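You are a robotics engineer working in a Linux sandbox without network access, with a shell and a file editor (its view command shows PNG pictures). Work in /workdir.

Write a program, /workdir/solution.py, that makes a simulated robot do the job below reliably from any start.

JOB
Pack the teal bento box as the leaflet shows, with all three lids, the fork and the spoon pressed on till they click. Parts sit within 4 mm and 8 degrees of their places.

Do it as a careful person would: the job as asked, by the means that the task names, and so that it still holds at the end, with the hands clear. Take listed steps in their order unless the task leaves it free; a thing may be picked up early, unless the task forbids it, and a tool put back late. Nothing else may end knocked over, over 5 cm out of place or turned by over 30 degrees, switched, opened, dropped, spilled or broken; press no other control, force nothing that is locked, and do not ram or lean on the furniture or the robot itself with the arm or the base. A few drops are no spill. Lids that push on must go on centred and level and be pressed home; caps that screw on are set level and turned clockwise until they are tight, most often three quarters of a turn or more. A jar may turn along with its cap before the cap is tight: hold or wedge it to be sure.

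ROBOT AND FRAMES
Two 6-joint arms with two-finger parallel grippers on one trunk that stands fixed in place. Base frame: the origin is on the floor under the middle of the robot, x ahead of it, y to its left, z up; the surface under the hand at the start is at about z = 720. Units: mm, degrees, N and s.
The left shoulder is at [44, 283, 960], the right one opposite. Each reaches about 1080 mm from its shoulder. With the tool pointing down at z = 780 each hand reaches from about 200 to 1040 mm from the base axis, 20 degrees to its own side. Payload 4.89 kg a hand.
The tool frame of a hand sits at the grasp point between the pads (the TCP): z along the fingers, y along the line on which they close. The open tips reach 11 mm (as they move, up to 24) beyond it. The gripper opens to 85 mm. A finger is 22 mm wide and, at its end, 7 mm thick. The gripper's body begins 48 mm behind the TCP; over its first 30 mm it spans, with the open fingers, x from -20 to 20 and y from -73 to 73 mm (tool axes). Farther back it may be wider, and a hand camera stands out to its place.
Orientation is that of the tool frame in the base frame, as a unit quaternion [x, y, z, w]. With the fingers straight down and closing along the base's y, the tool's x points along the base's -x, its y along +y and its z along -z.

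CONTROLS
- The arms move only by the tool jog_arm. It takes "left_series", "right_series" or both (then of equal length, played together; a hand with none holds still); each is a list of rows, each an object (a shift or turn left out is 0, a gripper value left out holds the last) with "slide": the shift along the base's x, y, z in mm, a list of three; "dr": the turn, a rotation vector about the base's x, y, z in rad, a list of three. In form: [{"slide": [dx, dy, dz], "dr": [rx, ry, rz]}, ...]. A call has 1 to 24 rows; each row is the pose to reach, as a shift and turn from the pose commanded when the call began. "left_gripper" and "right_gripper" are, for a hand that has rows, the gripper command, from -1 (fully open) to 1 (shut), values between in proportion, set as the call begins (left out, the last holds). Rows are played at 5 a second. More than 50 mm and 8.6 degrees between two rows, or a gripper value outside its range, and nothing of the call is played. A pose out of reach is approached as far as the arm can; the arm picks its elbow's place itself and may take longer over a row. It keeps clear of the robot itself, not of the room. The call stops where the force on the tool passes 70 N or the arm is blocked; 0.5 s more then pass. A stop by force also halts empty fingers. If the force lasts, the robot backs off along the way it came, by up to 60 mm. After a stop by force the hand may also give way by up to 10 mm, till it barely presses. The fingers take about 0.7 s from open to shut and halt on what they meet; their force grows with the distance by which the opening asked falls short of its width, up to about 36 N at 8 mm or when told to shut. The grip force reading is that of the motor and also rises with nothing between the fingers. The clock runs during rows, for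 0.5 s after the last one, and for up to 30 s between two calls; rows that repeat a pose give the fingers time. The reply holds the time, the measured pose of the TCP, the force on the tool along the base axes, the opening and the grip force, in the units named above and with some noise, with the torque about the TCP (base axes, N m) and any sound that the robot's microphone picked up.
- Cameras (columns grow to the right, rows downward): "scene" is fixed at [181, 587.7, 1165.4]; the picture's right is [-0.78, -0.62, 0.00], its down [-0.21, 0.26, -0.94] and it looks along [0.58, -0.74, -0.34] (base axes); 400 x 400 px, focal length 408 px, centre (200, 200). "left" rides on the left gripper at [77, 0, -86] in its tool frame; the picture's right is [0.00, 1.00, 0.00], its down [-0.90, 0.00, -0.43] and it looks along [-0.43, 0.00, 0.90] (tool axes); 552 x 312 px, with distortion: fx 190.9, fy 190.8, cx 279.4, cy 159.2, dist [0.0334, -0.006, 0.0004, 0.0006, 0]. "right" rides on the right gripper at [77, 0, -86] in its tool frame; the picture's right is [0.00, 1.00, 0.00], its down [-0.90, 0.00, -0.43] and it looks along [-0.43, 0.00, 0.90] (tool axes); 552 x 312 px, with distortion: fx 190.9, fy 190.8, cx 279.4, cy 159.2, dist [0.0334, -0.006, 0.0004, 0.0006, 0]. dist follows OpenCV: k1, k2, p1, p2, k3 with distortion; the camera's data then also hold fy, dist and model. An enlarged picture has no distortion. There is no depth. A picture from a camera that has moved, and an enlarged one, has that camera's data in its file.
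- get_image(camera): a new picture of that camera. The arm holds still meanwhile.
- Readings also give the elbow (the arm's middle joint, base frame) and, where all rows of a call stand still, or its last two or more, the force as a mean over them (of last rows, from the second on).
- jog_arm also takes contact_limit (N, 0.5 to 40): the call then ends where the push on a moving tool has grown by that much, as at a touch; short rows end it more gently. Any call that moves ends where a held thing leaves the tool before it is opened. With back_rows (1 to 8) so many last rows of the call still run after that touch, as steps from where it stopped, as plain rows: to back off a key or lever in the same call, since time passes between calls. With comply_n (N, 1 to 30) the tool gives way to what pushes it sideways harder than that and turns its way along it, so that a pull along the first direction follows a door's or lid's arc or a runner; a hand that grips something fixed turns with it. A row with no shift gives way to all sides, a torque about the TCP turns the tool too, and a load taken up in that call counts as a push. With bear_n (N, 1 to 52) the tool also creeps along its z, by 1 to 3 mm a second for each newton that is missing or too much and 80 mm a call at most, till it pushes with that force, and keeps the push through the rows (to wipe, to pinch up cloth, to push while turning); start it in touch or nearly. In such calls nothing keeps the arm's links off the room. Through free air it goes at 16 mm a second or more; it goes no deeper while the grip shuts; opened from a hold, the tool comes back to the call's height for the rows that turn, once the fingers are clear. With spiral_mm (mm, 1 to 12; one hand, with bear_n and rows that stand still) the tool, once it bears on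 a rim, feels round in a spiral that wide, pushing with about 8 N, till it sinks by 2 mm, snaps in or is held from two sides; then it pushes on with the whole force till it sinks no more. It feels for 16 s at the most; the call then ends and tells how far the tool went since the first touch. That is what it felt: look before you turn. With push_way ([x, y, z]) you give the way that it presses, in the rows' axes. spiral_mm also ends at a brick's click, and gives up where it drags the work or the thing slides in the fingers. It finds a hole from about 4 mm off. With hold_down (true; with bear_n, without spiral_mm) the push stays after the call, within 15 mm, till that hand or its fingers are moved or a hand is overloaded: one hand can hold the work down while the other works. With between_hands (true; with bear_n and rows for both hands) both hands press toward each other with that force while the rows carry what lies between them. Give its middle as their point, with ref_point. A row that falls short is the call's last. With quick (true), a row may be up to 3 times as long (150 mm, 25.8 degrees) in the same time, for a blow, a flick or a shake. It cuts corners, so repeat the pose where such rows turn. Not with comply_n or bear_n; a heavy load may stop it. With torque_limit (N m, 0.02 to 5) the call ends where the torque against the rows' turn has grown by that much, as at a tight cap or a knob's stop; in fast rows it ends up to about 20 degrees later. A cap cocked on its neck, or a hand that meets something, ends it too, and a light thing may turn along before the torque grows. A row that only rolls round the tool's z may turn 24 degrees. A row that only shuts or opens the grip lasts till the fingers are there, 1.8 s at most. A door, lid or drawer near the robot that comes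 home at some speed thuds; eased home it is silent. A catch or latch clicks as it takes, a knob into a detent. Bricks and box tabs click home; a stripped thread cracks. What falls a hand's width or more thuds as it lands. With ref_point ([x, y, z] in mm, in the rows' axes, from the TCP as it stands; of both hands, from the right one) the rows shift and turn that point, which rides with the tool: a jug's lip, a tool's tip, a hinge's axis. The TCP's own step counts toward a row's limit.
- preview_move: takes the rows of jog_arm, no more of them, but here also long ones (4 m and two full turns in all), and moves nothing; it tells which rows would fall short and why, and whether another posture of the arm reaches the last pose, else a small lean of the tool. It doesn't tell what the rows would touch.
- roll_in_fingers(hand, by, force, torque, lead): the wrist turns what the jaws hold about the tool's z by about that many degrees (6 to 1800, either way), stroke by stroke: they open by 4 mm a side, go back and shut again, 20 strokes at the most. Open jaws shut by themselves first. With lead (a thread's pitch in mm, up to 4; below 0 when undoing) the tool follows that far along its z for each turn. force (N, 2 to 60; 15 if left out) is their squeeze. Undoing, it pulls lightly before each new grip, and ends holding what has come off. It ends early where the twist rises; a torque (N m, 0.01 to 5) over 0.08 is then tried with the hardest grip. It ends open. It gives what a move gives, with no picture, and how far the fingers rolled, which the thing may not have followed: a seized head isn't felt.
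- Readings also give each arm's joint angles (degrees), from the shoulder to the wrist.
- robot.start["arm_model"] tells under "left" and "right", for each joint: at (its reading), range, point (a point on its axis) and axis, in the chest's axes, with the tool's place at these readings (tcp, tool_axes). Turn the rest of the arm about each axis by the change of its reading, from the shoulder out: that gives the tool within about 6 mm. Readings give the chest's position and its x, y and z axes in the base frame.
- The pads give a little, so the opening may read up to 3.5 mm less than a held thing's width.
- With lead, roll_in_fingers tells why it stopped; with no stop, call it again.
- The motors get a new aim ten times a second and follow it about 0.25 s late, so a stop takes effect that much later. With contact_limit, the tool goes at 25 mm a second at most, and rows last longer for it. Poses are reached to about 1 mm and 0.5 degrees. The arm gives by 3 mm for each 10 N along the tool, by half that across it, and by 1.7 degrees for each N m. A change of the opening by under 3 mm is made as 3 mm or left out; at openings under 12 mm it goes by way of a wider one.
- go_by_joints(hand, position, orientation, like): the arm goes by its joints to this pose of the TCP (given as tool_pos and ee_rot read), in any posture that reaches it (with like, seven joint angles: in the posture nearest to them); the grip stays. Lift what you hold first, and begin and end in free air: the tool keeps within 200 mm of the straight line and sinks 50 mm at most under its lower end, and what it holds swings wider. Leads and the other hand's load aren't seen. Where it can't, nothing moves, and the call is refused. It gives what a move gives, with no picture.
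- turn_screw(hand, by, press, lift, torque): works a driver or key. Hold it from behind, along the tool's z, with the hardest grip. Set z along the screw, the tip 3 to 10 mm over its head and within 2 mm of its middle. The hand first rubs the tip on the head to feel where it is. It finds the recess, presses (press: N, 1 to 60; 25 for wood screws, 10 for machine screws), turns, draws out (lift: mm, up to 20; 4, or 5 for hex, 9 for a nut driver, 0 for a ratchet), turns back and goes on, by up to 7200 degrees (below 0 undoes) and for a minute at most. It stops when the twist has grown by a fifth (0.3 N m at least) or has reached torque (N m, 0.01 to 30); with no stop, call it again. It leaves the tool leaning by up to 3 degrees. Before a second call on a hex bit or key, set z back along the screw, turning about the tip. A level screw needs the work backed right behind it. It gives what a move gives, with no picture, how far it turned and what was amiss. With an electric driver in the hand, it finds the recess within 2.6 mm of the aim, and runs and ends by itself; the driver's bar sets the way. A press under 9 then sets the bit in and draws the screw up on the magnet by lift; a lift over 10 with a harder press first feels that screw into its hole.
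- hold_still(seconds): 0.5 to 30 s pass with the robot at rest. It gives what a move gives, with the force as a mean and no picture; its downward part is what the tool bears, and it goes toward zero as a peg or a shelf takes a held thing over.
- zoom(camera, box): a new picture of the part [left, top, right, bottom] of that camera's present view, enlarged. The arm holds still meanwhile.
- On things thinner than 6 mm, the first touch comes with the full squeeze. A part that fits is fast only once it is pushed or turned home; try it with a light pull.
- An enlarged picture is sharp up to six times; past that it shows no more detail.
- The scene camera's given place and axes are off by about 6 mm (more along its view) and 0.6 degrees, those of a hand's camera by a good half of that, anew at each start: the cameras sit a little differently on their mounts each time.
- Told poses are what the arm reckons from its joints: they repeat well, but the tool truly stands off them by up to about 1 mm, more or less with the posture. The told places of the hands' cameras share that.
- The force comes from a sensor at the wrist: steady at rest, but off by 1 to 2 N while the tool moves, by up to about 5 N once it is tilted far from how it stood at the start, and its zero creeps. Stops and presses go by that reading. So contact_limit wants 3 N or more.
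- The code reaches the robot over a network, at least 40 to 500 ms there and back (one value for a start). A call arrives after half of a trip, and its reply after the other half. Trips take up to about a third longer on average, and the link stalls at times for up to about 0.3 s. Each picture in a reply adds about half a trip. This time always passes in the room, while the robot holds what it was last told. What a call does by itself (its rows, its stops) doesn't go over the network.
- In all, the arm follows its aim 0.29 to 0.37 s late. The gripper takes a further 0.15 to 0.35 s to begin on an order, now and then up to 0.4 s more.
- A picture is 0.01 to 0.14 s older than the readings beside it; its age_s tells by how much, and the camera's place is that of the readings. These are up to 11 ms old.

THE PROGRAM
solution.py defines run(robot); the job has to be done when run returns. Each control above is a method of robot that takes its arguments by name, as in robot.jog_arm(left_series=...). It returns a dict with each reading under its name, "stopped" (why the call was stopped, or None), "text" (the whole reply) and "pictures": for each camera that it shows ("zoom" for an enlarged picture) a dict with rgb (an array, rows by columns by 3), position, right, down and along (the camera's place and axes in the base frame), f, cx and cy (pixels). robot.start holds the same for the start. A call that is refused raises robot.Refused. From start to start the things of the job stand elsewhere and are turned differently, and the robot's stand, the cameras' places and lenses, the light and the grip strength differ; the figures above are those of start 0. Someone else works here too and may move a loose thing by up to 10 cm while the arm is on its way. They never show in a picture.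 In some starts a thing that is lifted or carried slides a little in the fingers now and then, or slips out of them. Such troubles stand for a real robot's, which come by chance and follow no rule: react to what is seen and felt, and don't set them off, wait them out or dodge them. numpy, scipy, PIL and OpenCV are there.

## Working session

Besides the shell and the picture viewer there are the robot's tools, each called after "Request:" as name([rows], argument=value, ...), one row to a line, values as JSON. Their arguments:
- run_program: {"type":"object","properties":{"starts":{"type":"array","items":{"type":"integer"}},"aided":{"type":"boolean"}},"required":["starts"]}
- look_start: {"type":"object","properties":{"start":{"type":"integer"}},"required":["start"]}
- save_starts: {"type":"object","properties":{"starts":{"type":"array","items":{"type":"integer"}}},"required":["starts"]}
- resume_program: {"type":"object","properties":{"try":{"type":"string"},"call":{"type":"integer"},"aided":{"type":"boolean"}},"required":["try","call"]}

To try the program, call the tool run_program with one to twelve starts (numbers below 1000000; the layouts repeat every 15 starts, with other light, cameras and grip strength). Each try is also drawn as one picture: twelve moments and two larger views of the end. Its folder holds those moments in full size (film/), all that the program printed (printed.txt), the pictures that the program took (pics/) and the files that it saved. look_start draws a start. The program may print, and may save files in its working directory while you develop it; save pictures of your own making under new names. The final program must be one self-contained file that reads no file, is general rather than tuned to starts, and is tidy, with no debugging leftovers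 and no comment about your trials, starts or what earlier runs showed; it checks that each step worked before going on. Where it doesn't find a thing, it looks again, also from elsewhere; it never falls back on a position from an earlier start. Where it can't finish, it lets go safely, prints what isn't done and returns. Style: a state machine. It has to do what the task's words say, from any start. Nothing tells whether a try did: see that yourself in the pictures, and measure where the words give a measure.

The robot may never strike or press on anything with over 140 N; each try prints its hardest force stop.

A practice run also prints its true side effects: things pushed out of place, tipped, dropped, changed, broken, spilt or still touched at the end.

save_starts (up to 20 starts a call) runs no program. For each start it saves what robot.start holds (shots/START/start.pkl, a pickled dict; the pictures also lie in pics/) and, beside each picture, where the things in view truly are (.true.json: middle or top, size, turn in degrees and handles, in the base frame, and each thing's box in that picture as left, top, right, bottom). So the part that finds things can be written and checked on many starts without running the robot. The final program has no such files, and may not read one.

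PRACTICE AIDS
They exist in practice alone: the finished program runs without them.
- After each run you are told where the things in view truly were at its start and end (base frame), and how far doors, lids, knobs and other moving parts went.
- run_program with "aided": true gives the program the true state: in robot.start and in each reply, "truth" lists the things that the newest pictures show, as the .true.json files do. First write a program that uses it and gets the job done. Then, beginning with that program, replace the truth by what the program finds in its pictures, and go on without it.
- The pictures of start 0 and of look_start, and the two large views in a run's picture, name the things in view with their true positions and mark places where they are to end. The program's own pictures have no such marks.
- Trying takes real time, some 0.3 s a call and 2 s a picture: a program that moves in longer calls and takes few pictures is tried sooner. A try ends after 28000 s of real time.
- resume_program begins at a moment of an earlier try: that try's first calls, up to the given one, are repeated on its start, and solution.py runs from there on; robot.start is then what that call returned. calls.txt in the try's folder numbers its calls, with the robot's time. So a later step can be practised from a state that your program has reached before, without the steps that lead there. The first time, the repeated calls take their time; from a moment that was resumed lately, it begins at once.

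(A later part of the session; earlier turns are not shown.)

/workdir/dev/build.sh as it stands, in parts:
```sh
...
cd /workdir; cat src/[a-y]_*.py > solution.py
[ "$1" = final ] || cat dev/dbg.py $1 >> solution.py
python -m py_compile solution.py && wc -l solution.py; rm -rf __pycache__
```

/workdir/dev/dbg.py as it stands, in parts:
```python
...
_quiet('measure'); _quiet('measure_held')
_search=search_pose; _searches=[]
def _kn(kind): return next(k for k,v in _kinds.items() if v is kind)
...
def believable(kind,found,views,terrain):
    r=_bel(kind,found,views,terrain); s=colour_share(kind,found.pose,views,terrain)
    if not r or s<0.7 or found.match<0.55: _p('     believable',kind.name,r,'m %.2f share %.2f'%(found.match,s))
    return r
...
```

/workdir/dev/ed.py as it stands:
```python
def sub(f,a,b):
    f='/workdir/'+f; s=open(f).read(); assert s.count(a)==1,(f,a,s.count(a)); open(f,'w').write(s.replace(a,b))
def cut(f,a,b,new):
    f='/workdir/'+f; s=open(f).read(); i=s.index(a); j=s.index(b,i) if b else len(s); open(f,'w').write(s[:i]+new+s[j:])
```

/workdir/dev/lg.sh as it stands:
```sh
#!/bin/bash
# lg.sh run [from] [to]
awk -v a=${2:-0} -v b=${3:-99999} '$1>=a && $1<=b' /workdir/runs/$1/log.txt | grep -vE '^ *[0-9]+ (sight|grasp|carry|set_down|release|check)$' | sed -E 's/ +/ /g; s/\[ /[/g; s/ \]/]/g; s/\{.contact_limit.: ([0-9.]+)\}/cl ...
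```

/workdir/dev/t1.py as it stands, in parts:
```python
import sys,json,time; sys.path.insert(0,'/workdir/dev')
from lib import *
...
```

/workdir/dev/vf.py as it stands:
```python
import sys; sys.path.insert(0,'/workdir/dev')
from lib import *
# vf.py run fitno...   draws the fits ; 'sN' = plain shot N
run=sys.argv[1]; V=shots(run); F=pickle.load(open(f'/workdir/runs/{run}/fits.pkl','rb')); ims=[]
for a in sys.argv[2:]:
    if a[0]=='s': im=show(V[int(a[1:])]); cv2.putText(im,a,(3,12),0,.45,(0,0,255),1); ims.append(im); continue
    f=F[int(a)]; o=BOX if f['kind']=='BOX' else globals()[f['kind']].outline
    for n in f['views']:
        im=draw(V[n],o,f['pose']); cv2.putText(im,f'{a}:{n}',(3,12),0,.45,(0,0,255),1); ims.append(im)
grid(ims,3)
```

```bash
cd /workdir && W=190 dev/lg.sh 024_start54 415 530 | grep -v -E "recover|realign$|-> "; echo; W=190 dev/lg.sh 024_start167 250 345 | grep -v -E "recover$"
```

```text
 417 fit#352 measure [115, 116] m 89 89 89 90 89 *84 sh 0.83 [865.5 -32. 784.8] lean 0.0 d [0.5 0.4 -0.5] rot [-0. -0. -0.]
 417 ===== spoon try 1 R cost 6.0 w 13 room 10.3 tilt 0 0 [735.8 -306.1 740.7]
 421 fit#358 measure [117, 118] m 97 97 98 97 97 *96 sh 0.96 [736.8 -306.4 737.1] lean 0.0 d [1. -0.5 1.] rot [0.3 -0.2 -0.1]
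 423 r cl6 [736.9 -293.5 759.4] F [0.3 0.4 0.1] w 27.2 0.1 
 424 r [737. -293.5 759.5] F [0.2 0.1 0.1] w 13.3 30.3 
 426 fit#359 measure_held [119] m *93 93 80 99 100 100 sh 0.60 [832.8 -32.1 810.5] lean 0.1 d [0.1 0.1 1.1] rot [-0. 0. 0.]
 426 fit#365 BIG_LID [119] m 0.61 sh 0.24 [895.7 -33.1 769.8] lean 0.0 d [-1.5 -2.2 -0.] rot [0. -0. -0.2]
 428 r cl6 [831.9 -21.3 818.7] F [-0.1 0.1 0.1] w 12.9 30.5 
 429 r cl8 [831.6 -21.5 815.5] F [-0.5 0.1 0.9] w 12.9 30.5 row 10 : 
 429 !! Blocked('the spoon did not enter its seat')
 441 fit#366 BOX [120, 121, 122, 123] m 0.03 sh 0.90 [896.5 -30. 729.2] lean 0.0 d [-0. -0. 0.] rot [0. -0. 0.3]
 441 fit#367 BOX [120] m 0.00 sh 0.91 [942.9 -17.4 729.] lean 0.0 d [0. 0. 0.] rot [0. 0. 0.]
 441 fit#368 BOX [120] m 0.13 sh 0.87 [992.9 -11. 691.7] lean 0.0 d [49.9 6.4 -37.3] rot [-0. -0. 0.6]
 441 fit#369 BOX [120] m 0.14 sh 1.00 [1062. -91.7 727.] lean 0.0 d [-23.7 -20.5 -2.] rot [-0. 0. 6.5]
 441 fit#370 BOX [120] m 0.07 sh 0.84 [1032.3 -65.7 736.5] lean 0.0 d [-53.5 5.5 7.5] rot [-0. -0. 14.6]
 441 fit#371 BOX [120] m 0.30 sh 0.86 [1062.3 -12.1 728.1] lean 0.0 d [-29.8 7.8 -0.9] rot [-0. 0. 6.5]
 441 fit#372 BOX [120] m 0.35 sh 0.67 [1027.7 23.2 727.] lean 0.0 d [-64.5 43.1 -2.] rot [-0. -0. 6.7]
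 441 fit#373 BOX [121] m 0.10 sh 0.90 [955.2 -27.4 729.] lean 0.0 d [11.7 17.3 -0.] rot [0. -0. -3.6]
 441 fit#374 BOX [121] m 0.00 sh 0.87 [943.5 -44.7 729.] lean 0.0 d [0. 0. 0.] rot [0. 0. 0.]
 441 fit#375 BOX [121] m 0.20 sh 0.73 [1062.7 -0.5 727.4] lean 0.0 d [-29.4 17.4 -1.6] rot [-0. -0. 7.1]
 441 fit#376 BOX [121] m 0.03 sh 0.74 [1038. -13.8 727.9] lean 0.0 d [-54.1 4.2 -1.1] rot [0. -0. -19.]
 441 fit#377 BOX [121] m 0.28 sh 0.89 [1076.8 -51.7 696.1] lean 0.0 d [-8.8 14. -32.9] rot [-0. -0. 7.1]
 441 fit#378 BOX [121] m 0.09 sh 0.84 [1042.2 -70.9 733.7] lean 0.0 d [-43.4 -5.2 4.7] rot [-0. -0. 18.9]
 441 fit#379 BOX [122] m 0.14 sh 0.39 [1083.6 -28.4 729.5] lean 0.0 d [-11.3 -12.8 0.5] rot [-0. -0. 3.]
 441 fit#380 BOX [122] m 0.00 sh 0.27 [1094.9 -15.6 729.] lean 0.0 d [0. 0. 0.] rot [0. 0. 0.]
 441 fit#381 BOX [122] m 0.00 sh 0.76 [951.1 27.2 729.] lean 0.0 d [0. 0. 0.] rot [0. 0. 0.]
 441 fit#382 BOX [122] m 0.05 sh 0.75 [951.3 9. 729.9] lean 0.0 d [0.2 -18.2 0.9] rot [-0. 0. 0.7]
 441 fit#383 BOX [122] m 0.00 sh 0.67 [949.3 -119.5 729.] lean 0.0 d [0. 0. 0.] rot [0. 0. 0.]
 441 fit#384 BOX [122] m 0.00 sh 0.65 [949.3 -119.5 729.] lean 0.0 d [0. 0. 0.] rot [0. 0. 0.]
 441 fit#385 BOX [123] m 0.24 sh 0.44 [1099.5 -20.3 729.1] lean 0.0 d [6.1 0. 0.1] rot [-0. 0. 4.6]
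 441 fit#386 BOX [123] m 0.18 sh 0.48 [1064.8 -20.4 728.5] lean 0.0 d [-28.6 -0. -0.5] rot [-0. -0. 4.7]
 441 fit#387 BOX [123] m 0.17 sh 0.39 [1099.7 -63.4 729.2] lean 0.0 d [10. 0. 0.2] rot [-0. 0. 3.4]
 441 fit#388 BOX [123] m 0.26 sh 0.47 [1064.9 -63.4 728.5] lean 0.0 d [-24.9 -0. -0.5] rot [-0. -0. 3.4]
 441 fit#389 BOX [123] m 0.13 sh 1.00 [924.5 -20.1 690.6] lean 0.0 d [-0.1 -19.1 -38.4] rot [-0. 0. 0.3]
 441 fit#390 BOX [123] m 0.08 sh 0.82 [924.6 19.3 728.8] lean 0.0 d [-0. 20.3 -0.2] rot [-0. 0. 0.5]
 443 box [-0. 0. 0.] rot [-0. 0. -0.]
 445 fit#394 measure_held [124] m 93 93 93 *100 100 100 sh 0.60 [831.6 -34.5 810.6] lean 0.5 d [0.1 -0. 0.6] rot [-0.6 0.1 0.4]
 445 fit#397 BIG_LID [124] m 0.66 sh 0.23 [895.9 -33.2 769.8] lean 0.0 d [0.2 -0.1 -0.] rot [0. -0. -0.]
 447 r cl6 [831.2 -21.4 818.7] F [-0.3 0.8 0.1] w 12.9 30.3 
 448 r cl8 [831.1 -21.5 815.6] F [0. 0.4 0.7] w 12.9 30.5 row 9 : 
 448 !! Blocked('the spoon did not enter its seat')
 460 fit#398 BOX [125, 126, 127, 128] m 0.04 sh 0.90 [896.8 -30. 729.2] lean 0.0 d [0.3 0. 0.] rot [-0. -0. 0.5]
 460 fit#399 BOX [125] m 0.00 sh 0.92 [941.2 -20. 729.] lean 0.0 d [0. 0. 0.] rot [0. 0. 0.]
 460 fit#400 BOX [125] m 0.10 sh 0.86 [964.6 -12.1 722.7] lean 0.0 d [23.4 7.9 -6.3] rot [0. -0. -2.5]
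 460 fit#401 BOX [125] m 0.14 sh 1.00 [1061.6 -94.1 727.6] lean 0.0 d [-23.8 -22.8 -1.4] rot [-0. -0. 6.5]
 460 fit#402 BOX [125] m 0.07 sh 0.85 [1033.7 -65.3 733.8] lean 0.0 d [-51.6 6. 4.8] rot [-0. -0. 14.2]
 460 fit#403 BOX [125] m 0.33 sh 0.85 [1062.6 -12.4 728.1] lean 0.0 d [-29.3 7.6 -0.9] rot [0. -0. 7.7]
 460 fit#404 BOX [125] m 0.26 sh 0.75 [1019.6 -19.1 745.4] lean 0.0 d [-72.3 1. 16.4] rot [-0. -0. 7.6]
 460 fit#405 BOX [126] m 0.00 sh 0.87 [940.8 -43.8 729.] lean 0.0 d [0. 0. 0.] rot [0. 0. 0.]
 460 fit#406 BOX [126] m 0.08 sh 0.91 [980.4 -46.3 705.] lean 0.0 d [39.6 -2.5 -24.] rot [0. -0. -7.7]
 460 fit#407 BOX [126] m 0.18 sh 0.73 [1062.8 9.7 727.1] lean 0.0 d [-29.2 27.8 -1.9] rot [-0. -0. 8.8]
 460 fit#408 BOX [126] m 0.28 sh 0.65 [1019.4 19.5 745.7] lean 0.0 d [-72.6 37.6 16.7] rot [-0. -0. 8.9]
 460 fit#409 BOX [126] m 0.30 sh 0.90 [1064.1 -50.3 723.7] lean 0.0 d [-21.4 15.4 -5.3] rot [0. -0. 9.]
 460 fit#410 BOX [126] m 0.09 sh 0.82 [1040. -70.4 734.6] lean 0.0 d [-45.5 -4.7 5.6] rot [-0. -0. 21.3]
 460 fit#411 BOX [127] m 0.10 sh 0.38 [1083.6 -24.7 729.3] lean 0.0 d [-11.5 -9.1 0.3] rot [-0. -0. 2.3]
 460 fit#412 BOX [127] m 0.00 sh 0.27 [1095.1 -15.5 729.] lean 0.0 d [0. 0. 0.] rot [0. 0. 0.]
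 460 fit#413 BOX [127] m 0.00 sh 0.80 [939. 27.5 729.] lean 0.0 d [0. 0. 0.] rot [0. 0. 0.]
 460 fit#414 BOX [127] m 0.05 sh 0.76 [939. 9.1 729.9] lean 0.0 d [-0. -18.4 0.9] rot [-0. 0. 1.2]
 460 fit#415 BOX [127] m 0.06 sh 0.72 [958. 9. 729.9] lean 0.0 d [0. -18.4 0.9] rot [-0. -0. -1.]
 460 fit#416 BOX [127] m 0.01 sh 0.66 [971.6 27.3 729.5] lean 0.0 d [13.7 -0.1 0.5] rot [-0. -0. 0.]
 460 fit#417 BOX [128] m 0.24 sh 0.43 [1099.9 -20.3 729.1] lean 0.0 d [6.2 0. 0.1] rot [-0. 0. 5.]
 460 fit#418 BOX [128] m 0.23 sh 0.48 [1065.2 -20.4 728.4] lean 0.0 d [-28.4 -0.1 -0.6] rot [-0. -0. 4.9]
 460 fit#419 BOX [128] m 0.13 sh 0.39 [1100. -63.9 729.2] lean 0.0 d [10.1 -0.1 0.2] rot [-0. 0. 3.6]
 460 fit#420 BOX [128] m 0.29 sh 0.45 [1065.3 -63.9 728.5] lean 0.0 d [-24.7 -0.1 -0.5] rot [-0. -0. 3.7]
 460 fit#421 BOX [128] m 0.11 sh 1.00 [924.7 -20. 691.1] lean 0.0 d [-0.1 0.7 -37.9] rot [-0. 0. -0.2]
 460 fit#422 BOX [128] m 0.00 sh 0.89 [924.7 -20.7 729.] lean 0.0 d [0. 0. 0.] rot [0. 0. 0.]
 462 box [-0. 0. 0.] rot [-0. 0. 0.]
 464 fit#423 measure_held [129] m *100 100 100 100 100 100 sh 0.60 [832.2 -34.5 809.7] lean 0.1 d [0. -0. -0.] rot [-0. 0. 0.]
 464 fit#429 BIG_LID [129] m 0.65 sh 0.24 [895.6 -33.2 769.8] lean 0.0 d [-0.3 0. -0.] rot [0. -0. -0.]
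 466 r cl6 [831.2 -19.6 818.9] F [0.2 0.4 -0.1] w 12.9 30.9 
 467 r cl8 [831.8 -19.9 815.7] F [0.1 1. 0.5] w 12.9 30.9 row 11 : 
 467 !! Blocked('the spoon did not enter its seat')
 479 fit#430 BOX [130, 131, 132, 133] m 0.04 sh 0.90 [896.6 -30. 729.2] lean 0.0 d [0.1 0. 0.] rot [-0. -0. 0.5]
 479 fit#431 BOX [130] m 0.00 sh 0.92 [943. -17.9 729.] lean 0.0 d [0. 0. 0.] rot [0. 0. 0.]
 479 fit#432 BOX [130] m 0.13 sh 0.87 [996.4 -11.4 692.3] lean 0.0 d [53.4 6.5 -36.7] rot [-0. -0. -0.3]
 479 fit#433 BOX [130] m 0.11 sh 1.00 [1062.2 -95.1 727.7] lean 0.0 d [-22.9 -23.7 -1.3] rot [-0. -0. 7.5]
 479 fit#434 BOX [130] m 0.07 sh 0.85 [1034.6 -65.8 733.4] lean 0.0 d [-50.5 5.6 4.4] rot [-0. -0. 14.3]
 479 fit#435 BOX [130] m 0.31 sh 0.85 [1078. -11.3 693.7] lean 0.0 d [-13.6 9. -35.3] rot [-0. -0. 9.3]
 479 fit#436 BOX [130] m 0.37 sh 0.65 [1019.5 22.3 745.7] lean 0.0 d [-72.2 42.6 16.7] rot [-0. -0. 9.3]
 479 fit#437 BOX [131] m 0.08 sh 0.90 [959.4 -31.8 723.7] lean 0.0 d [17.6 13. -5.3] rot [0. -0. -6.7]
 479 fit#438 BOX [131] m 0.00 sh 0.86 [941.8 -44.8 729.] lean 0.0 d [0. 0. 0.] rot [0. 0. 0.]
 479 fit#439 BOX [131] m 0.20 sh 0.74 [1062. 0.9 727.4] lean 0.0 d [-29. 18.8 -1.6] rot [-0. -0. 7.6]
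 479 fit#440 BOX [131] m 0.03 sh 0.90 [1008.8 3. 721.9] lean 0.0 d [-82.3 20.8 -7.1] rot [0. 0. -2.5]
 479 fit#441 BOX [131] m 0.28 sh 0.89 [1072.5 -51.5 703.9] lean 0.0 d [-12. 13.6 -25.1] rot [0. 0. 7.3]
 479 fit#442 BOX [131] m 0.10 sh 0.84 [1043.9 -73.6 731.9] lean 0.0 d [-40.7 -8.5 2.9] rot [-0. -0. 19.3]
 479 fit#443 BOX [132] m 0.14 sh 0.39 [1083.7 -27.9 729.5] lean 0.0 d [-11.3 -12.6 0.5] rot [-0. -0. 3.2]
 479 fit#444 BOX [132] m 0.00 sh 0.27 [1095. -15.2 729.] lean 0.0 d [0. 0. 0.] rot [0. 0. 0.]
 479 fit#445 BOX [132] m 0.00 sh 0.81 [938. 27.4 729.] lean 0.0 d [0. 0. 0.] rot [0. 0. 0.]
 479 fit#446 BOX [132] m 0.06 sh 0.77 [938.1 9.1 729.9] lean 0.0 d [0. -18.3 0.9] rot [-0. 0. 1.2]
 479 fit#447 BOX [132] m 0.00 sh 0.65 [952.8 -119.4 729.] lean 0.0 d [0. 0. 0.] rot [0. 0. 0.]
 479 fit#448 BOX [132] m 0.00 sh 0.63 [952.8 -119.4 729.] lean 0.0 d [0. 0. 0.] rot [0. 0. 0.]
 479 fit#449 BOX [133] m 0.31 sh 0.43 [1099.7 -20.4 729.1] lean 0.0 d [6.4 0. 0.1] rot [-0. 0. 5.4]
 479 fit#450 BOX [133] m 0.22 sh 0.49 [1064.9 -20.6 728.4] lean 0.0 d [-28.5 -0.1 -0.6] rot [-0. -0. 5.6]
 479 fit#451 BOX [133] m 0.23 sh 0.39 [1099.8 -66.2 729.2] lean 0.0 d [10.2 -0. 0.2] rot [-0. 0. 4.7]
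 479 fit#452 BOX [133] m 0.22 sh 0.46 [1064.9 -64.9 728.6] lean 0.0 d [-24.6 1.2 -0.4] rot [-0. -0. 5.]
 479 fit#453 BOX [133] m 0.13 sh 1.00 [924.6 -20. 690.7] lean 0.0 d [-0.1 -0.6 -38.3] rot [-0. 0. 0.]
 479 fit#454 BOX [133] m 0.00 sh 0.89 [924.6 -19.4 729.] lean 0.0 d [0. 0. 0.] rot [0. 0. 0.]
 481 box [-0. 0. 0.] rot [-0. 0. 0.]
 483 fit#455 measure_held [134] m *100 100 100 100 100 100 sh 0.60 [831.5 -34.3 809.8] lean 0.1 d [-0. -0. -0.] rot [-0. -0. -0.]
 483 fit#461 BIG_LID [134] m 0.66 sh 0.23 [895.3 -33. 769.8] lean 0.0 d [-0.3 0.2 -0.] rot [0. -0. -0.]
 485 r cl6 [832. -22.3 818.8] F [0.2 0.2 -0.1] w 12.9 30.7 
 486 r cl8 [832.4 -22.6 814.7] F [0.6 1. 0.9] w 12.9 30.5 row 11 : 
 486 !! Blocked('the spoon did not enter its seat')
 498 fit#462 BOX [135, 136, 137, 138] m 0.03 sh 0.90 [896.6 -30. 729.2] lean 0.0 d [0. -0. 0.] rot [-0. 0. 0.5]
 498 fit#463 BOX [135] m 0.00 sh 0.92 [942.9 -17.6 729.] lean 0.0 d [0. 0. 0.] rot [0. 0. 0.]
 498 fit#464 BOX [135] m 0.10 sh 0.87 [990.1 -11.5 693.5] lean 0.0 d [47.2 6.1 -35.5] rot [-0. -0. 0.8]
 498 fit#465 BOX [135] m 0.13 sh 0.85 [1061.6 -90.9 728.4] lean 0.0 d [-23.6 -19.7 -0.6] rot [-0. -0. 7.]
 498 fit#466 BOX [135] m 0.25 sh 0.71 [1018.9 -82.2 745.4] lean 0.0 d [-66.2 -11. 16.4] rot [0. -0. 7.]
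 498 fit#467 BOX [135] m 0.29 sh 0.85 [1077.8 -11.4 693.6] lean 0.0 d [-13.7 8.7 -35.4] rot [-0. -0. 7.4]
 498 fit#468 BOX [135] m 0.36 sh 0.65 [1019.4 22.1 745.7] lean 0.0 d [-72.1 42.2 16.7] rot [-0. -0. 7.4]
 498 fit#469 BOX [136] m 0.09 sh 0.91 [953.1 -49.7 728.5] lean 0.0 d [9.7 -4.1 -0.5] rot [0. -0. -7.1]
 498 fit#470 BOX [136] m 0.00 sh 0.87 [943.4 -45.6 729.] lean 0.0 d [0. 0. 0.] rot [0. 0. 0.]
 498 fit#471 BOX [136] m 0.20 sh 0.74 [1062.4 2.6 727.3] lean 0.0 d [-29.7 20.2 -1.7] rot [-0. -0. 9.2]
 498 fit#472 BOX [136] m 0.05 sh 0.78 [1055.5 -7.9 725.1] lean 0.0 d [-36.7 9.7 -3.9] rot [0. 0. -1.]
 498 fit#473 BOX [136] m 0.27 sh 0.90 [1062.7 -28.4 726.5] lean 0.0 d [-22.9 37.2 -2.5] rot [-0. -0. 9.1]
 498 fit#474 BOX [136] m 0.08 sh 0.83 [1043.8 -71.3 732.3] lean 0.0 d [-41.8 -5.7 3.3] rot [-0. -0. 20.5]
 498 fit#475 BOX [137] m 0.12 sh 0.39 [1083.9 -25.8 729.4] lean 0.0 d [-11.2 -10. 0.4] rot [-0. -0. 2.5]
 498 fit#476 BOX [137] m 0.00 sh 0.27 [1095.1 -15.9 729.] lean 0.0 d [0. 0. 0.] rot [0. 0. 0.]
 498 fit#477 BOX [137] m 0.00 sh 0.64 [955.4 -119.6 729.] lean 0.0 d [0. 0. 0.] rot [0. 0. 0.]
 498 fit#478 BOX [137] m 0.01 sh 0.70 [953.7 -88.5 728.6] lean 0.0 d [-1.7 31.1 -0.4] rot [-0. 0. 1.3]
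 498 fit#479 BOX [137] m 0.00 sh 0.71 [932.6 -119.5 729.] lean 0.0 d [0. 0. 0.] rot [0. 0. 0.]
 498 fit#480 BOX [137] m 0.00 sh 0.69 [932.6 -119.5 729.] lean 0.0 d [0. 0. 0.] rot [0. 0. 0.]
 498 fit#481 BOX [138] m 0.21 sh 0.43 [1099.4 -23. 729.1] lean 0.0 d [5.8 0. 0.1] rot [-0. 0. 4.6]
 498 fit#482 BOX [138] m 0.24 sh 0.48 [1064.7 -23. 728.5] lean 0.0 d [-28.9 -0.1 -0.5] rot [-0. -0. 4.5]
 498 fit#483 BOX [138] m 0.19 sh 0.42 [1099.4 -65.7 729.2] lean 0.0 d [9.4 -0. 0.2] rot [-0. 0. 3.6]
 498 fit#484 BOX [138] m 0.23 sh 0.45 [1064.7 -65.8 728.5] lean 0.0 d [-25.3 -0.1 -0.5] rot [-0. -0. 3.5]
 498 fit#485 BOX [138] m 0.13 sh 1.00 [924.4 -20.8 690.3] lean 0.0 d [-0.1 -19.2 -38.7] rot [-0. 0. 0.2]
 498 fit#486 BOX [138] m 0.07 sh 0.81 [924.7 19. 728.8] lean 0.0 d [0.2 20.6 -0.2] rot [-0. -0. -0.3]
 500 box [-0. 0. 0.] rot [-0. 0. 0.]
 502 fit#487 measure_held [139] m *100 100 100 100 100 100 sh 0.60 [831.8 -34.4 809.8] lean 0.3 d [-0. -0. -0.1] rot [-0. 0. -0.]
 502 fit#493 BIG_LID [139] m 0.67 sh 0.23 [895.7 -33.4 769.8] lean 0.0 d [0.4 -0.4 -0.] rot [0. -0. -0.]
 504 r cl6 [832.7 -21.1 818.7] F [0.7 0.6 -0.4] w 12.9 30.6 
 505 r cl8 [832.9 -20. 809.] F [0.8 1.2 1.] w 12.9 30.0 row 18 : 
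 506 r [833. -21.3 808.6] F [0.1 0.6 0.] w 20.7 0.1 
 507 r [832.4 -21.6 853.5] F [0.2 0.5 -0.8] w 20.7 0.0 
 507 left at [1.4 1.7 3.4] rot [-0.1 -0.2 0.]
 511 fit#494 measure [140, 141] m *95 95 95 95 94 63 sh 0.92 [832.8 -32.8 787.7] lean 0.0 d [-0.3 -0.1 -0.5] rot [0.1 0.2 -0.2]
 511 press
 513 r cl6 [833. -18.9 823.8] F [0.3 0.4 -0.6] w 0.0 27.6 
 514 r cl35 [833.3 -18.4 818.1] F [0.3 0.4 3.9] w 0.0 24.1 heard: snap | row 21 : 
 519 fit#500 measure [142, 143] m *91 93 93 93 91 84 sh 0.87 [832.9 -32. 786.4] lean 0.0 d [0.1 0.8 1.1] rot [-0. -0. -0.]
 519 inspect
 529 fit#506 BOX [144, 145, 146, 147] m 0.04 sh 0.90 [896.6 -30. 729.2] lean 0.0 d [0.1 0. 0.] rot [-0. -0. 0.5]
 529 fit#507 BOX [144] m 0.00 sh 0.91 [942.7 -18.1 729.] lean 0.0 d [0. 0. 0.] rot [0. 0. 0.]
 529 fit#508 BOX [144] m 0.12 sh 0.87 [991.7 -12. 692.3] lean 0.0 d [49.1 6.1 -36.7] rot [-0. -0. 0.4]
 529 fit#509 BOX [144] m 0.13 sh 1.00 [1062.4 -91.4 727.3] lean 0.0 d [-22.8 -20.3 -1.7] rot [-0. 0. 7.9]
 529 fit#510 BOX [144] m 0.02 sh 0.85 [1048.5 -59.5 731.] lean 0.0 d [-36.7 11.6 2.] rot [-0. -0. 9.3]
 529 fit#511 BOX [144] m 0.33 sh 0.85 [1077.9 -11.6 693.7] lean 0.0 d [-13.6 9. -35.3] rot [-0. -0. 7.3]
 529 fit#512 BOX [144] m 0.04 sh 0.88 [1053.1 -49.8 721.8] lean 0.0 d [-38.4 -29.2 -7.2] rot [-0. 0. 3.1]
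 529 fit#513 BOX [145] m 0.08 sh 0.91 [955.8 -47.2 726.4] lean 0.0 d [13.5 -2.1 -2.6] rot [0. -0. -4.8]
 529 fit#514 BOX [145] m 0.00 sh 0.87 [942.3 -45.1 729.] lean 0.0 d [0. 0. 0.] rot [0. 0. 0.]
 529 fit#515 BOX [145] m 0.19 sh 0.74 [1062.3 5.1 727.2] lean 0.0 d [-29.8 22.9 -1.8] rot [-0. -0. 7.7]
 529 fit#516 BOX [145] m 0.27 sh 0.66 [1020. 17.3 743.2] lean 0.0 d [-72. 35.2 14.2] rot [-0. -0. 7.8]
 529 fit#517 BOX [145] m 0.31 sh 0.90 [1064.7 -50.7 721.6] lean 0.0 d [-21. 15.2 -7.4] rot [0. -0. 9.9]
 529 fit#518 BOX [145] m 0.07 sh 0.81 [1037.2 -74.5 738.] lean 0.0 d [-48.4 -8.6 9.] rot [-0. -0. 20.5]
 529 fit#519 BOX [146] m 0.15 sh 0.39 [1083.7 -26.4 729.4] lean 0.0 d [-11.4 -11.1 0.4] rot [-0. -0. 3.8]
 529 fit#520 BOX [146] m 0.00 sh 0.27 [1095.1 -15.4 729.] lean 0.0 d [0. 0. 0.] rot [0. 0. 0.]
 529 fit#521 BOX [146] m 0.04 sh 0.87 [940.7 -26.4 731.6] lean 0.0 d [-6.1 -53.4 2.6] rot [-0. -0. -3.7]
 529 fit#522 BOX [146] m 0.07 sh 0.76 [946.8 8.7 729.9] lean 0.0 d [-0.1 -18.3 0.9] rot [-0. 0. 0.1]
 529 fit#523 BOX [146] m 0.00 sh 0.69 [939.2 -119.8 729.] lean 0.0 d [0. 0. 0.] rot [0. 0. 0.]
 529 fit#524 BOX [146] m 0.00 sh 0.67 [939.2 -119.8 729.] lean 0.0 d [0. 0. 0.] rot [0. 0. 0.]
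 529 fit#525 BOX [147] m 0.29 sh 0.43 [1099.5 -20.6 729.1] lean 0.0 d [6. 0. 0.1] rot [-0. 0. 5.3]
 529 fit#526 BOX [147] m 0.23 sh 0.48 [1064.5 -20.8 728.4] lean 0.0 d [-29. -0.2 -0.6] rot [-0. -0. 5.6]
 529 fit#527 BOX [147] m 0.25 sh 0.39 [1099.6 -62.9 729.3] lean 0.0 d [9.9 3. 0.3] rot [-0. 0. 5.5]
 529 fit#528 BOX [147] m 0.29 sh 0.46 [1064.9 -65.5 728.5] lean 0.0 d [-24.8 0.4 -0.5] rot [-0. -0. 5.5]
 529 fit#529 BOX [147] m 0.00 sh 0.84 [924.6 14.3 729.] lean 0.0 d [0. 0. 0.] rot [0. 0. 0.]
 529 fit#530 BOX [147] m 0.25 sh 0.77 [896.7 18.8 728.4] lean 0.0 d [-27.9 4.6 -0.6] rot [0. -0. 3.7]
 529 fit#531 BIG_LID [144, 145, 146, 147] m 0.80 sh 0.71 [897.2 -30.7 769.9] lean 0.0 d [1.3 2.4 0.] rot [-0. 0. 0.2]
 529 fit#532 ICE_PACK [144, 145, 146, 147] m 1.00 sh 0.99 [946.3 -31.6 780.9] lean 0.0 d [-0.4 -1.8 0.] rot [0. 0. 0.]
 529 fit#533 FORK [144, 145, 146, 147] m 0.90 sh 0.89 [865. -31.8 784.9] lean 0.0 d [-0.7 -0.4 0.] rot [0. -0. 0.2]
 529 fit#534 SPOON [144, 145, 146, 147] m 0.97 sh 0.95 [833.3 -31.3 786.5] lean 0.0 d [0.1 -0.1 -0.] rot [-0. 0. 0.2]
 529 box [-0. 0. 0.] rot [-0. 0. 0.]
 529 undone []
 529 finish

 251 fit#189 measure [71, 72] m *84 86 85 81 77 73 sh 0.65 [759.8 45.2 732.5] lean 0.0 d [0.2 -0.2 -0.7] rot [-0.2 -0.2 -0.6]
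 251 judged wrap [0.4 -0.5 0.] True -> choose
 251 cpu 8s
 251 ===== back wrap's pick try 1 L cost 13.6 w 12.7 room 14.0 tilt 55 34 [707.2 318.6 734.5]
 255 fit#200 measure [73, 74] m 100 100 100 100 100 *100 sh 0.61 [688.8 314.9 735.4] lean 90.0 d [-0.9 -2.5 1.2] rot [-0.1 0.9 0.2]
 257 l cl6 [728.9 317.4 752.3] F [1.2 2.2 1.8] w 31.2 0.1 
 258 l [729. 317.4 752.4] F [1.7 2. 2.5] w 12.5 36.7 
 261 fit#204 measure_held [75] m 85 87 49 *95 95 95 sh 0.40 [836.1 45.8 779.4] lean 1.5 d [1.3 -0. 2.8] rot [0. 1.4 0.]
 261 fit#207 WRAP [75] m 1.00 sh 0.59 [834.5 44.8 733.1] lean 0.0 d [-0.2 0.2 0.] rot [-0. -0. 0.]
 261 !! Blocked('the pick has slid too far in the fingers')
 263 -> carry pick
 265 fit#208 measure_held [76] m *87 87 87 89 87 87 sh 0.49 [834.6 44.5 777.5] lean 0.2 d [-0.2 -0. 0.3] rot [0. 0. -0.]
 265 fit#214 WRAP [76] m 1.00 sh 0.57 [834.5 45. 733.1] lean 0.0 d [-0. 0.2 0.] rot [-0. -0. -0.]
 265 !! Blocked('the pick has slid too far in the fingers')
 267 -> carry pick
 269 fit#217 measure_held [77] m 93 93 *93 93 95 95 sh 0.44 [834.3 45.1 777.2] lean 0.2 d [0.1 0. 0.1] rot [0. 0. -0.]
 269 fit#221 WRAP [77] m 0.98 sh 0.57 [835.2 44.7 733.1] lean 0.0 d [0.7 -0.3 0.] rot [-0. -0. -0.]
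 269 !! Blocked('the pick has slid too far in the fingers')
 271 -> put_aside pick
 271 put_aside
 271 -> carry pick
 273 fit#222 measure_held [78] m *98 98 98 98 98 98 sh 0.52 [667.2 -157. 777.2] lean 0.1 d [-0. 0. 0.1] rot [0. -0. -0.]
 275 l cl6 [650.9 -147.3 768.3] F [-0.1 -1.2 -0.5] w 12.5 36.5 
 276 l cl5 [652. -147.2 766.] F [-0.5 -0.7 0.7] w 12.5 36.2 row 4 : 
 277 l [652. -147.2 766.] F [-0.3 -1.1 0.7] w 30.1 0.0 
 278 l [652. -147.2 810.8] F [0.4 -0.8 -1.1] w 30.1 0.1 
 278 left at [0.7 -0.5 0.2] rot [0.1 -0. -0.3]
 282 fit#233 measure [79, 80] m 7 8 0 19 6 *6 sh 1.00 [674. -148.8 729.1] lean 0.0 d [5.9 9.2 -0.2] rot [-0.1 0. -0.1]
 282 believable pick False m 0.06 share 0.00
 282 examine
 291 search#0 [81, 82, 83, 84] m 0.98 fit#239
 291 cpu 5s
 291 examined pick judge [659.3 -145.6 735.6] lean 90 TRUE red food pick [659.0, -146.0, 735.0] 88 80.0
 291 judged pick [259.1 -19.4 90.] False -> choose
 291 inspect
 301 fit#258 BOX [85, 86, 87, 88] m 0.95 sh 0.89 [797.5 -30. 729.1] lean 0.0 d [0.7 0.2 0.] rot [-0. 0. 0.1]
 301 fit#259 DIVIDER [85, 86, 87, 88] m 0.98 sh 0.49 [797.3 -67.3 733.1] lean 0.0 d [0.3 -0.1 -0.] rot [0. 0. 0.1]
 301 believable divider True m 0.98 share 0.70
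 301 fit#260 DIVIDER [85, 86, 87, 88] m 0.98 sh 0.50 [797.5 6.6 733.1] lean 0.0 d [0.1 -0.1 -0.] rot [-0. 0. 0.1]
 301 believable divider True m 0.98 share 0.70
 301 fit#261 POT_LID [85, 86, 87, 88] m 0.91 sh 0.87 [835.4 -105.3 755.1] lean 0.0 d [0.3 0. -0.] rot [-0. 0. 0.2]
 301 fit#262 POT_LID [85, 86, 87, 88] m 0.91 sh 0.93 [760.9 -104.8 755.1] lean 0.0 d [-0.4 -0.3 -0.] rot [0. 0. 0.]
 301 fit#263 CARROT_CUP [85, 86, 87, 88] m 0.96 sh 0.78 [834. -30.8 733.1] lean 0.0 d [-0.5 -0.3 0.] rot [0. -0. -0.1]
 301 fit#264 BROCCOLI_CUP [85, 86, 87, 88] m 0.88 sh 0.58 [759.7 -29.8 733.1] lean 0.0 d [-0.3 0.1 0.] rot [-0. -0. -0.1]
 301 fit#265 WRAP [85, 86, 87, 88] m 0.98 sh 0.67 [834.8 44.7 733.1] lean 0.0 d [-0.4 0. 0.] rot [0. -0. -0.1]
 301 fit#266 WRAP [85, 86, 87, 88] m 0.93 sh 0.66 [759.4 45. 732.5] lean 0.0 d [-0.4 -0.2 -0.] rot [-0. -0. 0.1]
 301 box [-0. -0. 0.] rot [0. 0. 0.]
 301 undone ["back wrap's pick", "front wrap's pick", 'big lid']
 301 judged pick [259.1 -19.4 90.] False -> choose
 301 cpu 23s
 301 ===== back wrap's pick try 2 L cost 16.2 staged w 12.7 room 10.1 tilt 0 0 [659. -145.2 735.4]
 304 l cl6 [647.6 -143.5 754.2] F [0.6 -0.4 0.8] w 27.5 0.0 
 305 l [647.6 -143.4 754.3] F [0.7 -0.3 0.4] w 12.5 34.5 
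 308 fit#269 measure_held [89] m 92 92 *97 100 100 100 sh 0.48 [656.3 105.2 784.1] lean 90.1 d [-0.3 -0.2 0.] rot [0. -0. 0.]
 310 l cl6 [677.3 126.8 758.] F [0.7 0.1 0.4] w 12.5 34.7 
 311 l cl5 [677.2 126.9 754.2] F [0.6 0.4 0.9] w 12.5 34.5 
 312 l [677.2 127. 754.2] F [0.2 0.2 0.4] w 28.0 0.1 
 313 l [677.2 127.1 798.7] F [0.5 -0.2 0.] w 28.0 0.1 
 313 left at [0.2 0.3 -0.2] rot [0.2 -0.2 -0.1]
 317 fit#278 measure [90, 91] m 100 100 100 100 100 *100 sh 1.00 [656.2 106.4 735.4] lean 90.0 d [-0.2 0. 0.2] rot [-0.2 0.2 -0.8]
 317 judged pick [182.1 -19.3 90.] False -> choose
 317 cpu 7s
 317 ===== back wrap's pick try 3 L cost 11.4 w 12.7 room 14.0 tilt 56 34 [668.7 118.5 735.4]
 320 l cl6 [685.6 134. 752.6] F [-0.1 1.6 2.] w 32.0 0.1 
 321 l [685.6 134.1 752.8] F [-0.2 1.8 2.7] w 12.5 39.4 
 323 fit#279 measure_held [92] m *92 92 92 92 92 92 sh 0.53 [835.5 45.3 776.8] lean 0.3 d [0.1 0. 0.4] rot [-0. 0. 0.]
 323 fit#285 WRAP [92] m 0.98 sh 0.60 [835.2 44.7 733.1] lean 0.0 d [-0.1 -0. 0.] rot [-0. -0. 0.]
 325 l cl6 [817.5 44.8 802.1] F [0.4 -1.1 -0.4] w 12.5 39.5 
 326 l cl5 [817.7 45. 785.8] F [0.4 -1.5 -1.5] w 12.5 39.5 
 327 l [817.7 45. 785.4] F [0.5 -0.9 -1.6] w 30.1 0.0 
 328 l [817.7 45. 830.2] F [0.3 -1.2 -0.6] w 30.1 0.1 
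 328 left at [0.2 -0.3 0.3] rot [-0.6 -0.1 0.1]
 332 fit#286 measure [93, 94] m *88 89 88 28 87 70 sh 0.65 [833.9 45.8 738.8] lean 0.0 d [-1.5 1.4 -6.7] rot [0.6 0.1 1.4]
 332 judged pick [1.7 1.6 0.] True -> choose
 333 cpu 8s
 333 ===== front wrap's pick try 1 R cost 21.3 staged w 35 room 5.1 tilt 16 1 [776.2 -164.3 736.4]
 337 fit#297 measure [95, 96] m 99 99 99 100 99 *99 sh 1.00 [761.4 -170.3 735.6] lean 90.0 d [2. -1.4 -0.7] rot [-0.1 0.4 0.6]
 339 r cl6 [780.9 -173.8 755.3] F [1.3 -0.1 0.8] w 46.1 0.0 
 340 r [780.9 -173.8 755.3] F [1.2 -0.2 0.4] w 24.8 0.1 row 1 : the held thing left the tool
 341 r [780.9 -173.8 755.3] F [0.9 -0.2 0.7] w 24.8 0.1 
 342 r [780.9 -173.8 755.3] F [1. -0.2 0.8] w 40.0 0.0 
 342 !! Blocked('the fingers did not close on the pick')
 344 -> survey pick
 344 survey
```

```bash
cd /workdir && cat > /tmp/e.py <<'E'
import sys; sys.path.insert(0,'/workdir/dev')
from ed import *
sub('dev/dbg.py',"_search=search_pose;","""def _mute(name):
    f=globals()[name]
    def g(*a,**k):
        _S['deep']=1
        try: return f(*a,**k)
        finally: _S['deep']=0
    globals()[name]=g
_mute('follow_box'); _mute('still_there')
_search=search_pose;""")
sub('dev/dbg.py',"if not r or s<0.7 or found.match<0.55:","if not r or s<0.5 or found.match<0.55:")
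E
python /tmp/e.py; sed -i "s/| grep -vE '^ \*\[0-9\]+ (sight|grasp|carry|set_down|release|check)\$'/| grep -vE '^ *[0-9]+ (sight|grasp|carry|set_down|release|check|recover|realign|examine|put_aside)\$|fit#[0-9]+ BOX| cpu '/" dev/lg.sh; cat dev/lg.sh | tail -1 | cut -c1-220; for r in 44 59 111 126 152 167; do echo $r; W=130 dev/lg.sh 024_start$r | grep -A6 -E "===== .*pick.* w 35" | grep -vE "fit#.* measure " | head -14; done
```

```text
awk -v a=${2:-0} -v b=${3:-99999} '$1>=a && $1<=b' /workdir/runs/$1/log.txt | grep -vE '^ *[0-9]+ (sight|grasp|carry|set_down|release|check|recover|realign|examine|put_aside)$|fit#[0-9]+ BOX| cpu ' | sed -E 's/ +/ /g; s/
44
 356 ===== front wrap's pick try 1 L cost 26.9 staged w 35 room 1.8 tilt 8 2 [906.1 41.2 735.]
 362 l cl6 [909.6 38.8 753.8] F [0.5 0. 0.] w 42.5 0.1 
 363 l [909.7 38.8 754.1] F [0.6 -0.2 0.9] w 34.8 29.1 
 365 fit#315 measure_held [113] m *100 100 100 100 100 100 sh 0.76 [619.3 150.6 783.2] lean 90.1 d [0.5 -0. -0.8] rot [0. 0. -0.]
 367 l cl6 [626.2 167.8 756.7] F [0.4 0. 1.1] w 34.8 29.5 
 368 l cl5 [626.3 167.7 753.6] F [-0.6 0.3 1.7] w 34.8 29.5 
59
 298 ===== front wrap's pick try 1 L cost 25.0 staged w 35 room 2.4 tilt 8 2 [906. 39.4 736.7]
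 304 l cl6 [910.2 39.1 754.] F [0.6 -0.2 0.9] w 42.4 0.0 
 305 l [910.2 39.1 754.2] F [0.8 -0.2 1.3] w 34.8 22.9 
 307 fit#235 measure_held [92] m 99 99 *100 100 100 100 sh 0.75 [667.3 150.7 784.8] lean 90.0 d [0.1 -0. 0.] rot [0. 0. -0.]
 309 l cl6 [675. 167.7 756.6] F [-0.1 -0.8 0.1] w 34.8 23.1 
 310 l cl5 [674.5 168.1 754.1] F [0. -1.1 0.5] w 34.8 23.5 
111
 359 ===== front wrap's pick try 1 R cost 20.1 staged w 35 room 6.8 tilt 8 2 [919.5 -320. 736.5]
 365 r cl6 [921.9 -325.1 754.4] F [-0.5 0.1 0.1] w 43.3 0.0 
 366 r [922. -325.1 754.6] F [-0.6 0. 0.2] w 35.1 25.0 
 369 fit#297 measure_held [110] m *100 100 100 100 100 100 sh 0.75 [793.3 -6.4 784.2] lean 90.2 d [0.1 0.1 0.1] rot [0. 0. -0.]
 371 r cl6 [782.9 7.9 759.7] F [-0.6 0.6 1.3] w 35.1 24.5 
 372 r cl5 [782.9 7.8 755.8] F [-0.3 0.6 2.8] w 35.1 24.4 
126
 302 ===== front wrap's pick try 1 R cost 21.3 staged w 35 room 7.5 tilt 16 1 [918.2 -320.6 735.2]
 308 r cl6 [922.2 -326.9 755.3] F [-0.1 -0.2 0.2] w 47.3 0.1 
 309 r [921.8 -327.4 755.1] F [0.4 -0.3 1.3] w 22.1 0.0 row 2 : the held thing left the tool
 310 r [921.6 -327.5 755.1] F [0. -0.2 0.7] w 24.8 0.1 
 311 r [921.6 -327.5 755.2] F [0. 0.1 0.6] w 40.1 0.0 
 311 !! Blocked('the fingers did not close on the pick')
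--
 378 ===== front wrap's pick try 5 R cost 17.8 staged w 35 room 10.3 tilt 8 3 [912.3 -320.7 734.4]
 381 r cl6 [912.3 -322.6 752.4] F [0.1 0.1 0.] w 50.3 0.0 
 382 r [912.3 -322.7 752.8] F [0.1 -0.1 1.2] w 34.7 35.6 
 384 fit#313 measure_held [115] m 99 99 *99 99 100 100 sh 0.74 [707.3 -9.6 786.5] lean 90.4 d [0.3 -0.4 0.] rot [0. -0. -0.]
 386 r cl6 [719.3 3.8 757.2] F [-1.2 -0.1 0.2] w 34.7 35.3 
 387 r cl5 [719.1 4. 753.9] F [-0.7 0.5 0.3] w 34.7 35.5 
 388 r [719.2 3.9 754.] F [-1.3 0.7 0.8] w 52.7 0.1 
152
 294 ===== front wrap's pick try 1 R cost 21.2 staged w 35 room 5.3 tilt 16 1 [776.6 -164.7 736.6]
 300 r cl6 [781.3 -173.7 754.7] F [1. -0.1 0.4] w 46.3 0.1 
 301 r [781.3 -173.8 754.7] F [0.9 -0.2 0.6] w 25.2 0.1 
 302 r [781.3 -173.8 754.7] F [1. 0. 0.4] w 40.3 0.0 
 302 !! Blocked('the fingers did not close on the pick')
 304 -> survey pick
--
 346 ===== front wrap's pick try 3 R cost 20.6 staged w 35 room 6.8 tilt 16 1 [773. -163.3 734.5]
 349 r cl6 [773.8 -171. 754.2] F [0.9 -0.1 0.3] w 47.3 0.1 
 350 r [773.8 -171.1 754.4] F [1.1 0. 0.8] w 34.8 31.1 
 351 r [683.6 53.3 819.1] F [0.4 0.1 0.1] w 25.2 0.1 row 19 : the held thing left the tool
 351 !! Blocked('row 19 (right hand): the held thing left the tool; the commanded pose is now the measured one')
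 354 -> survey pick
 354 survey
167
 333 ===== front wrap's pick try 1 R cost 21.3 staged w 35 room 5.1 tilt 16 1 [776.2 -164.3 736.4]
 339 r cl6 [780.9 -173.8 755.3] F [1.3 -0.1 0.8] w 46.1 0.0 
 340 r [780.9 -173.8 755.3] F [1.2 -0.2 0.4] w 24.8 0.1 row 1 : the held thing left the tool
 341 r [780.9 -173.8 755.3] F [0.9 -0.2 0.7] w 24.8 0.1 
 342 r [780.9 -173.8 755.3] F [1. -0.2 0.8] w 40.0 0.0 
 342 !! Blocked('the fingers did not close on the pick')
--
 384 ===== front wrap's pick try 3 R cost 19.1 staged w 35 room 6.5 tilt 16 1 [773.4 -165.3 734.7]
 387 r cl6 [773.8 -168.4 754.8] F [0.9 0.1 1.7] w 46.7 0.0 
 388 r [773.8 -168.4 754.9] F [0.9 -0.4 1.8] w 34.7 38.9 
 391 fit#345 measure_held [113] m *99 99 99 99 99 99 sh 0.75 [668.1 105.6 785.9] lean 89.7 d [0. 0. 0.] rot [0. 0. -0.]
 393 r cl6 [653.1 115.4 758.4] F [0.4 -0.4 0.7] w 34.7 38.3 
 394 r cl5 [653.7 116.2 756.] F [0.9 -0.7 0.5] w 34.7 38.9 
 395 r [653.7 116.1 756.] F [0.5 -0.5 1.] w 52.8 0.1 
```

```bash
cd /workdir && W=170 dev/lg.sh 024_start54 340 395 | grep -E "=====|measure |judged|left at|snap|BIG" ; python dev/vf.py 024_start54 365 531
```

```text
 349 judged big lid [356.3 -42.7 44.3] False -> choose
 351 ===== big lid try 2 R cost 5.2 w 12 room 14.0 tilt 16 16 [923.9 -385.6 746.6]
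 361 left at [0.8 0.1 -0.1] rot [0.1 0.1 -0.1]
 365 fit#302 measure [101, 102] m 92 93 93 92 92 *92 sh 0.78 [896.3 -31.3 771.8] lean 0.0 d [-0.7 -1. 0.1] rot [-0.1 -0.1 0.1]
 365 judged big lid [0.9 0. 0.] False -> press
 368 r cl38 [900.8 -30.1 830.7] F [-6.7 -3. 36.4] w 0.0 23.9 heard: snap
 373 fit#303 measure [103, 104] m *92 89 89 89 92 57 sh 0.91 [896.6 -30.9 769.8] lean 0.0 d [0.3 0.4 -2.] rot [-0. 0. 0.1]
 373 judged big lid [0.7 -2. 0.1] True -> choose
 373 ===== ice pack try 1 R cost 16.5 w 46 room 6.7 tilt 34 32 [694.3 -22.2 736.5]
 377 fit#314 measure [105, 106] m 100 100 100 100 100 *100 sh 1.00 [695.8 -21.4 729.1] lean 0.0 d [2. 0.4 1.5] rot [-2.5 -3. 0.3]
 382 fit#321 BIG_LID [107] m 0.94 sh 0.21 [897.2 -30.9 769.8] lean 0.0 d [0.5 0. 0.] rot [-0. 0. 0.2]
 387 left at [-0.4 -0.6 1.1] rot [0. 0.1 -0.]
 391 fit#327 measure [108, 109] m 59 69 69 52 59 *62 sh 0.95 [946.4 -29.8 780.8] lean 0.0 d [0.6 1.4 -1.1] rot [-0. -0.1 0.2]
 391 judged ice pack [0.9 0. 0.1] True -> choose
 391 ===== fork try 1 R cost 6.2 w 13 room 11.9 tilt 8 8 [795.7 -305.9 742.2]
 395 fit#333 measure [110, 111] m 89 89 89 89 89 *90 sh 0.98 [796.9 -306.8 737.1] lean 0.0 d [1.1 -0.8 -0.5] rot [-0.2 0.7 -0.]
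```

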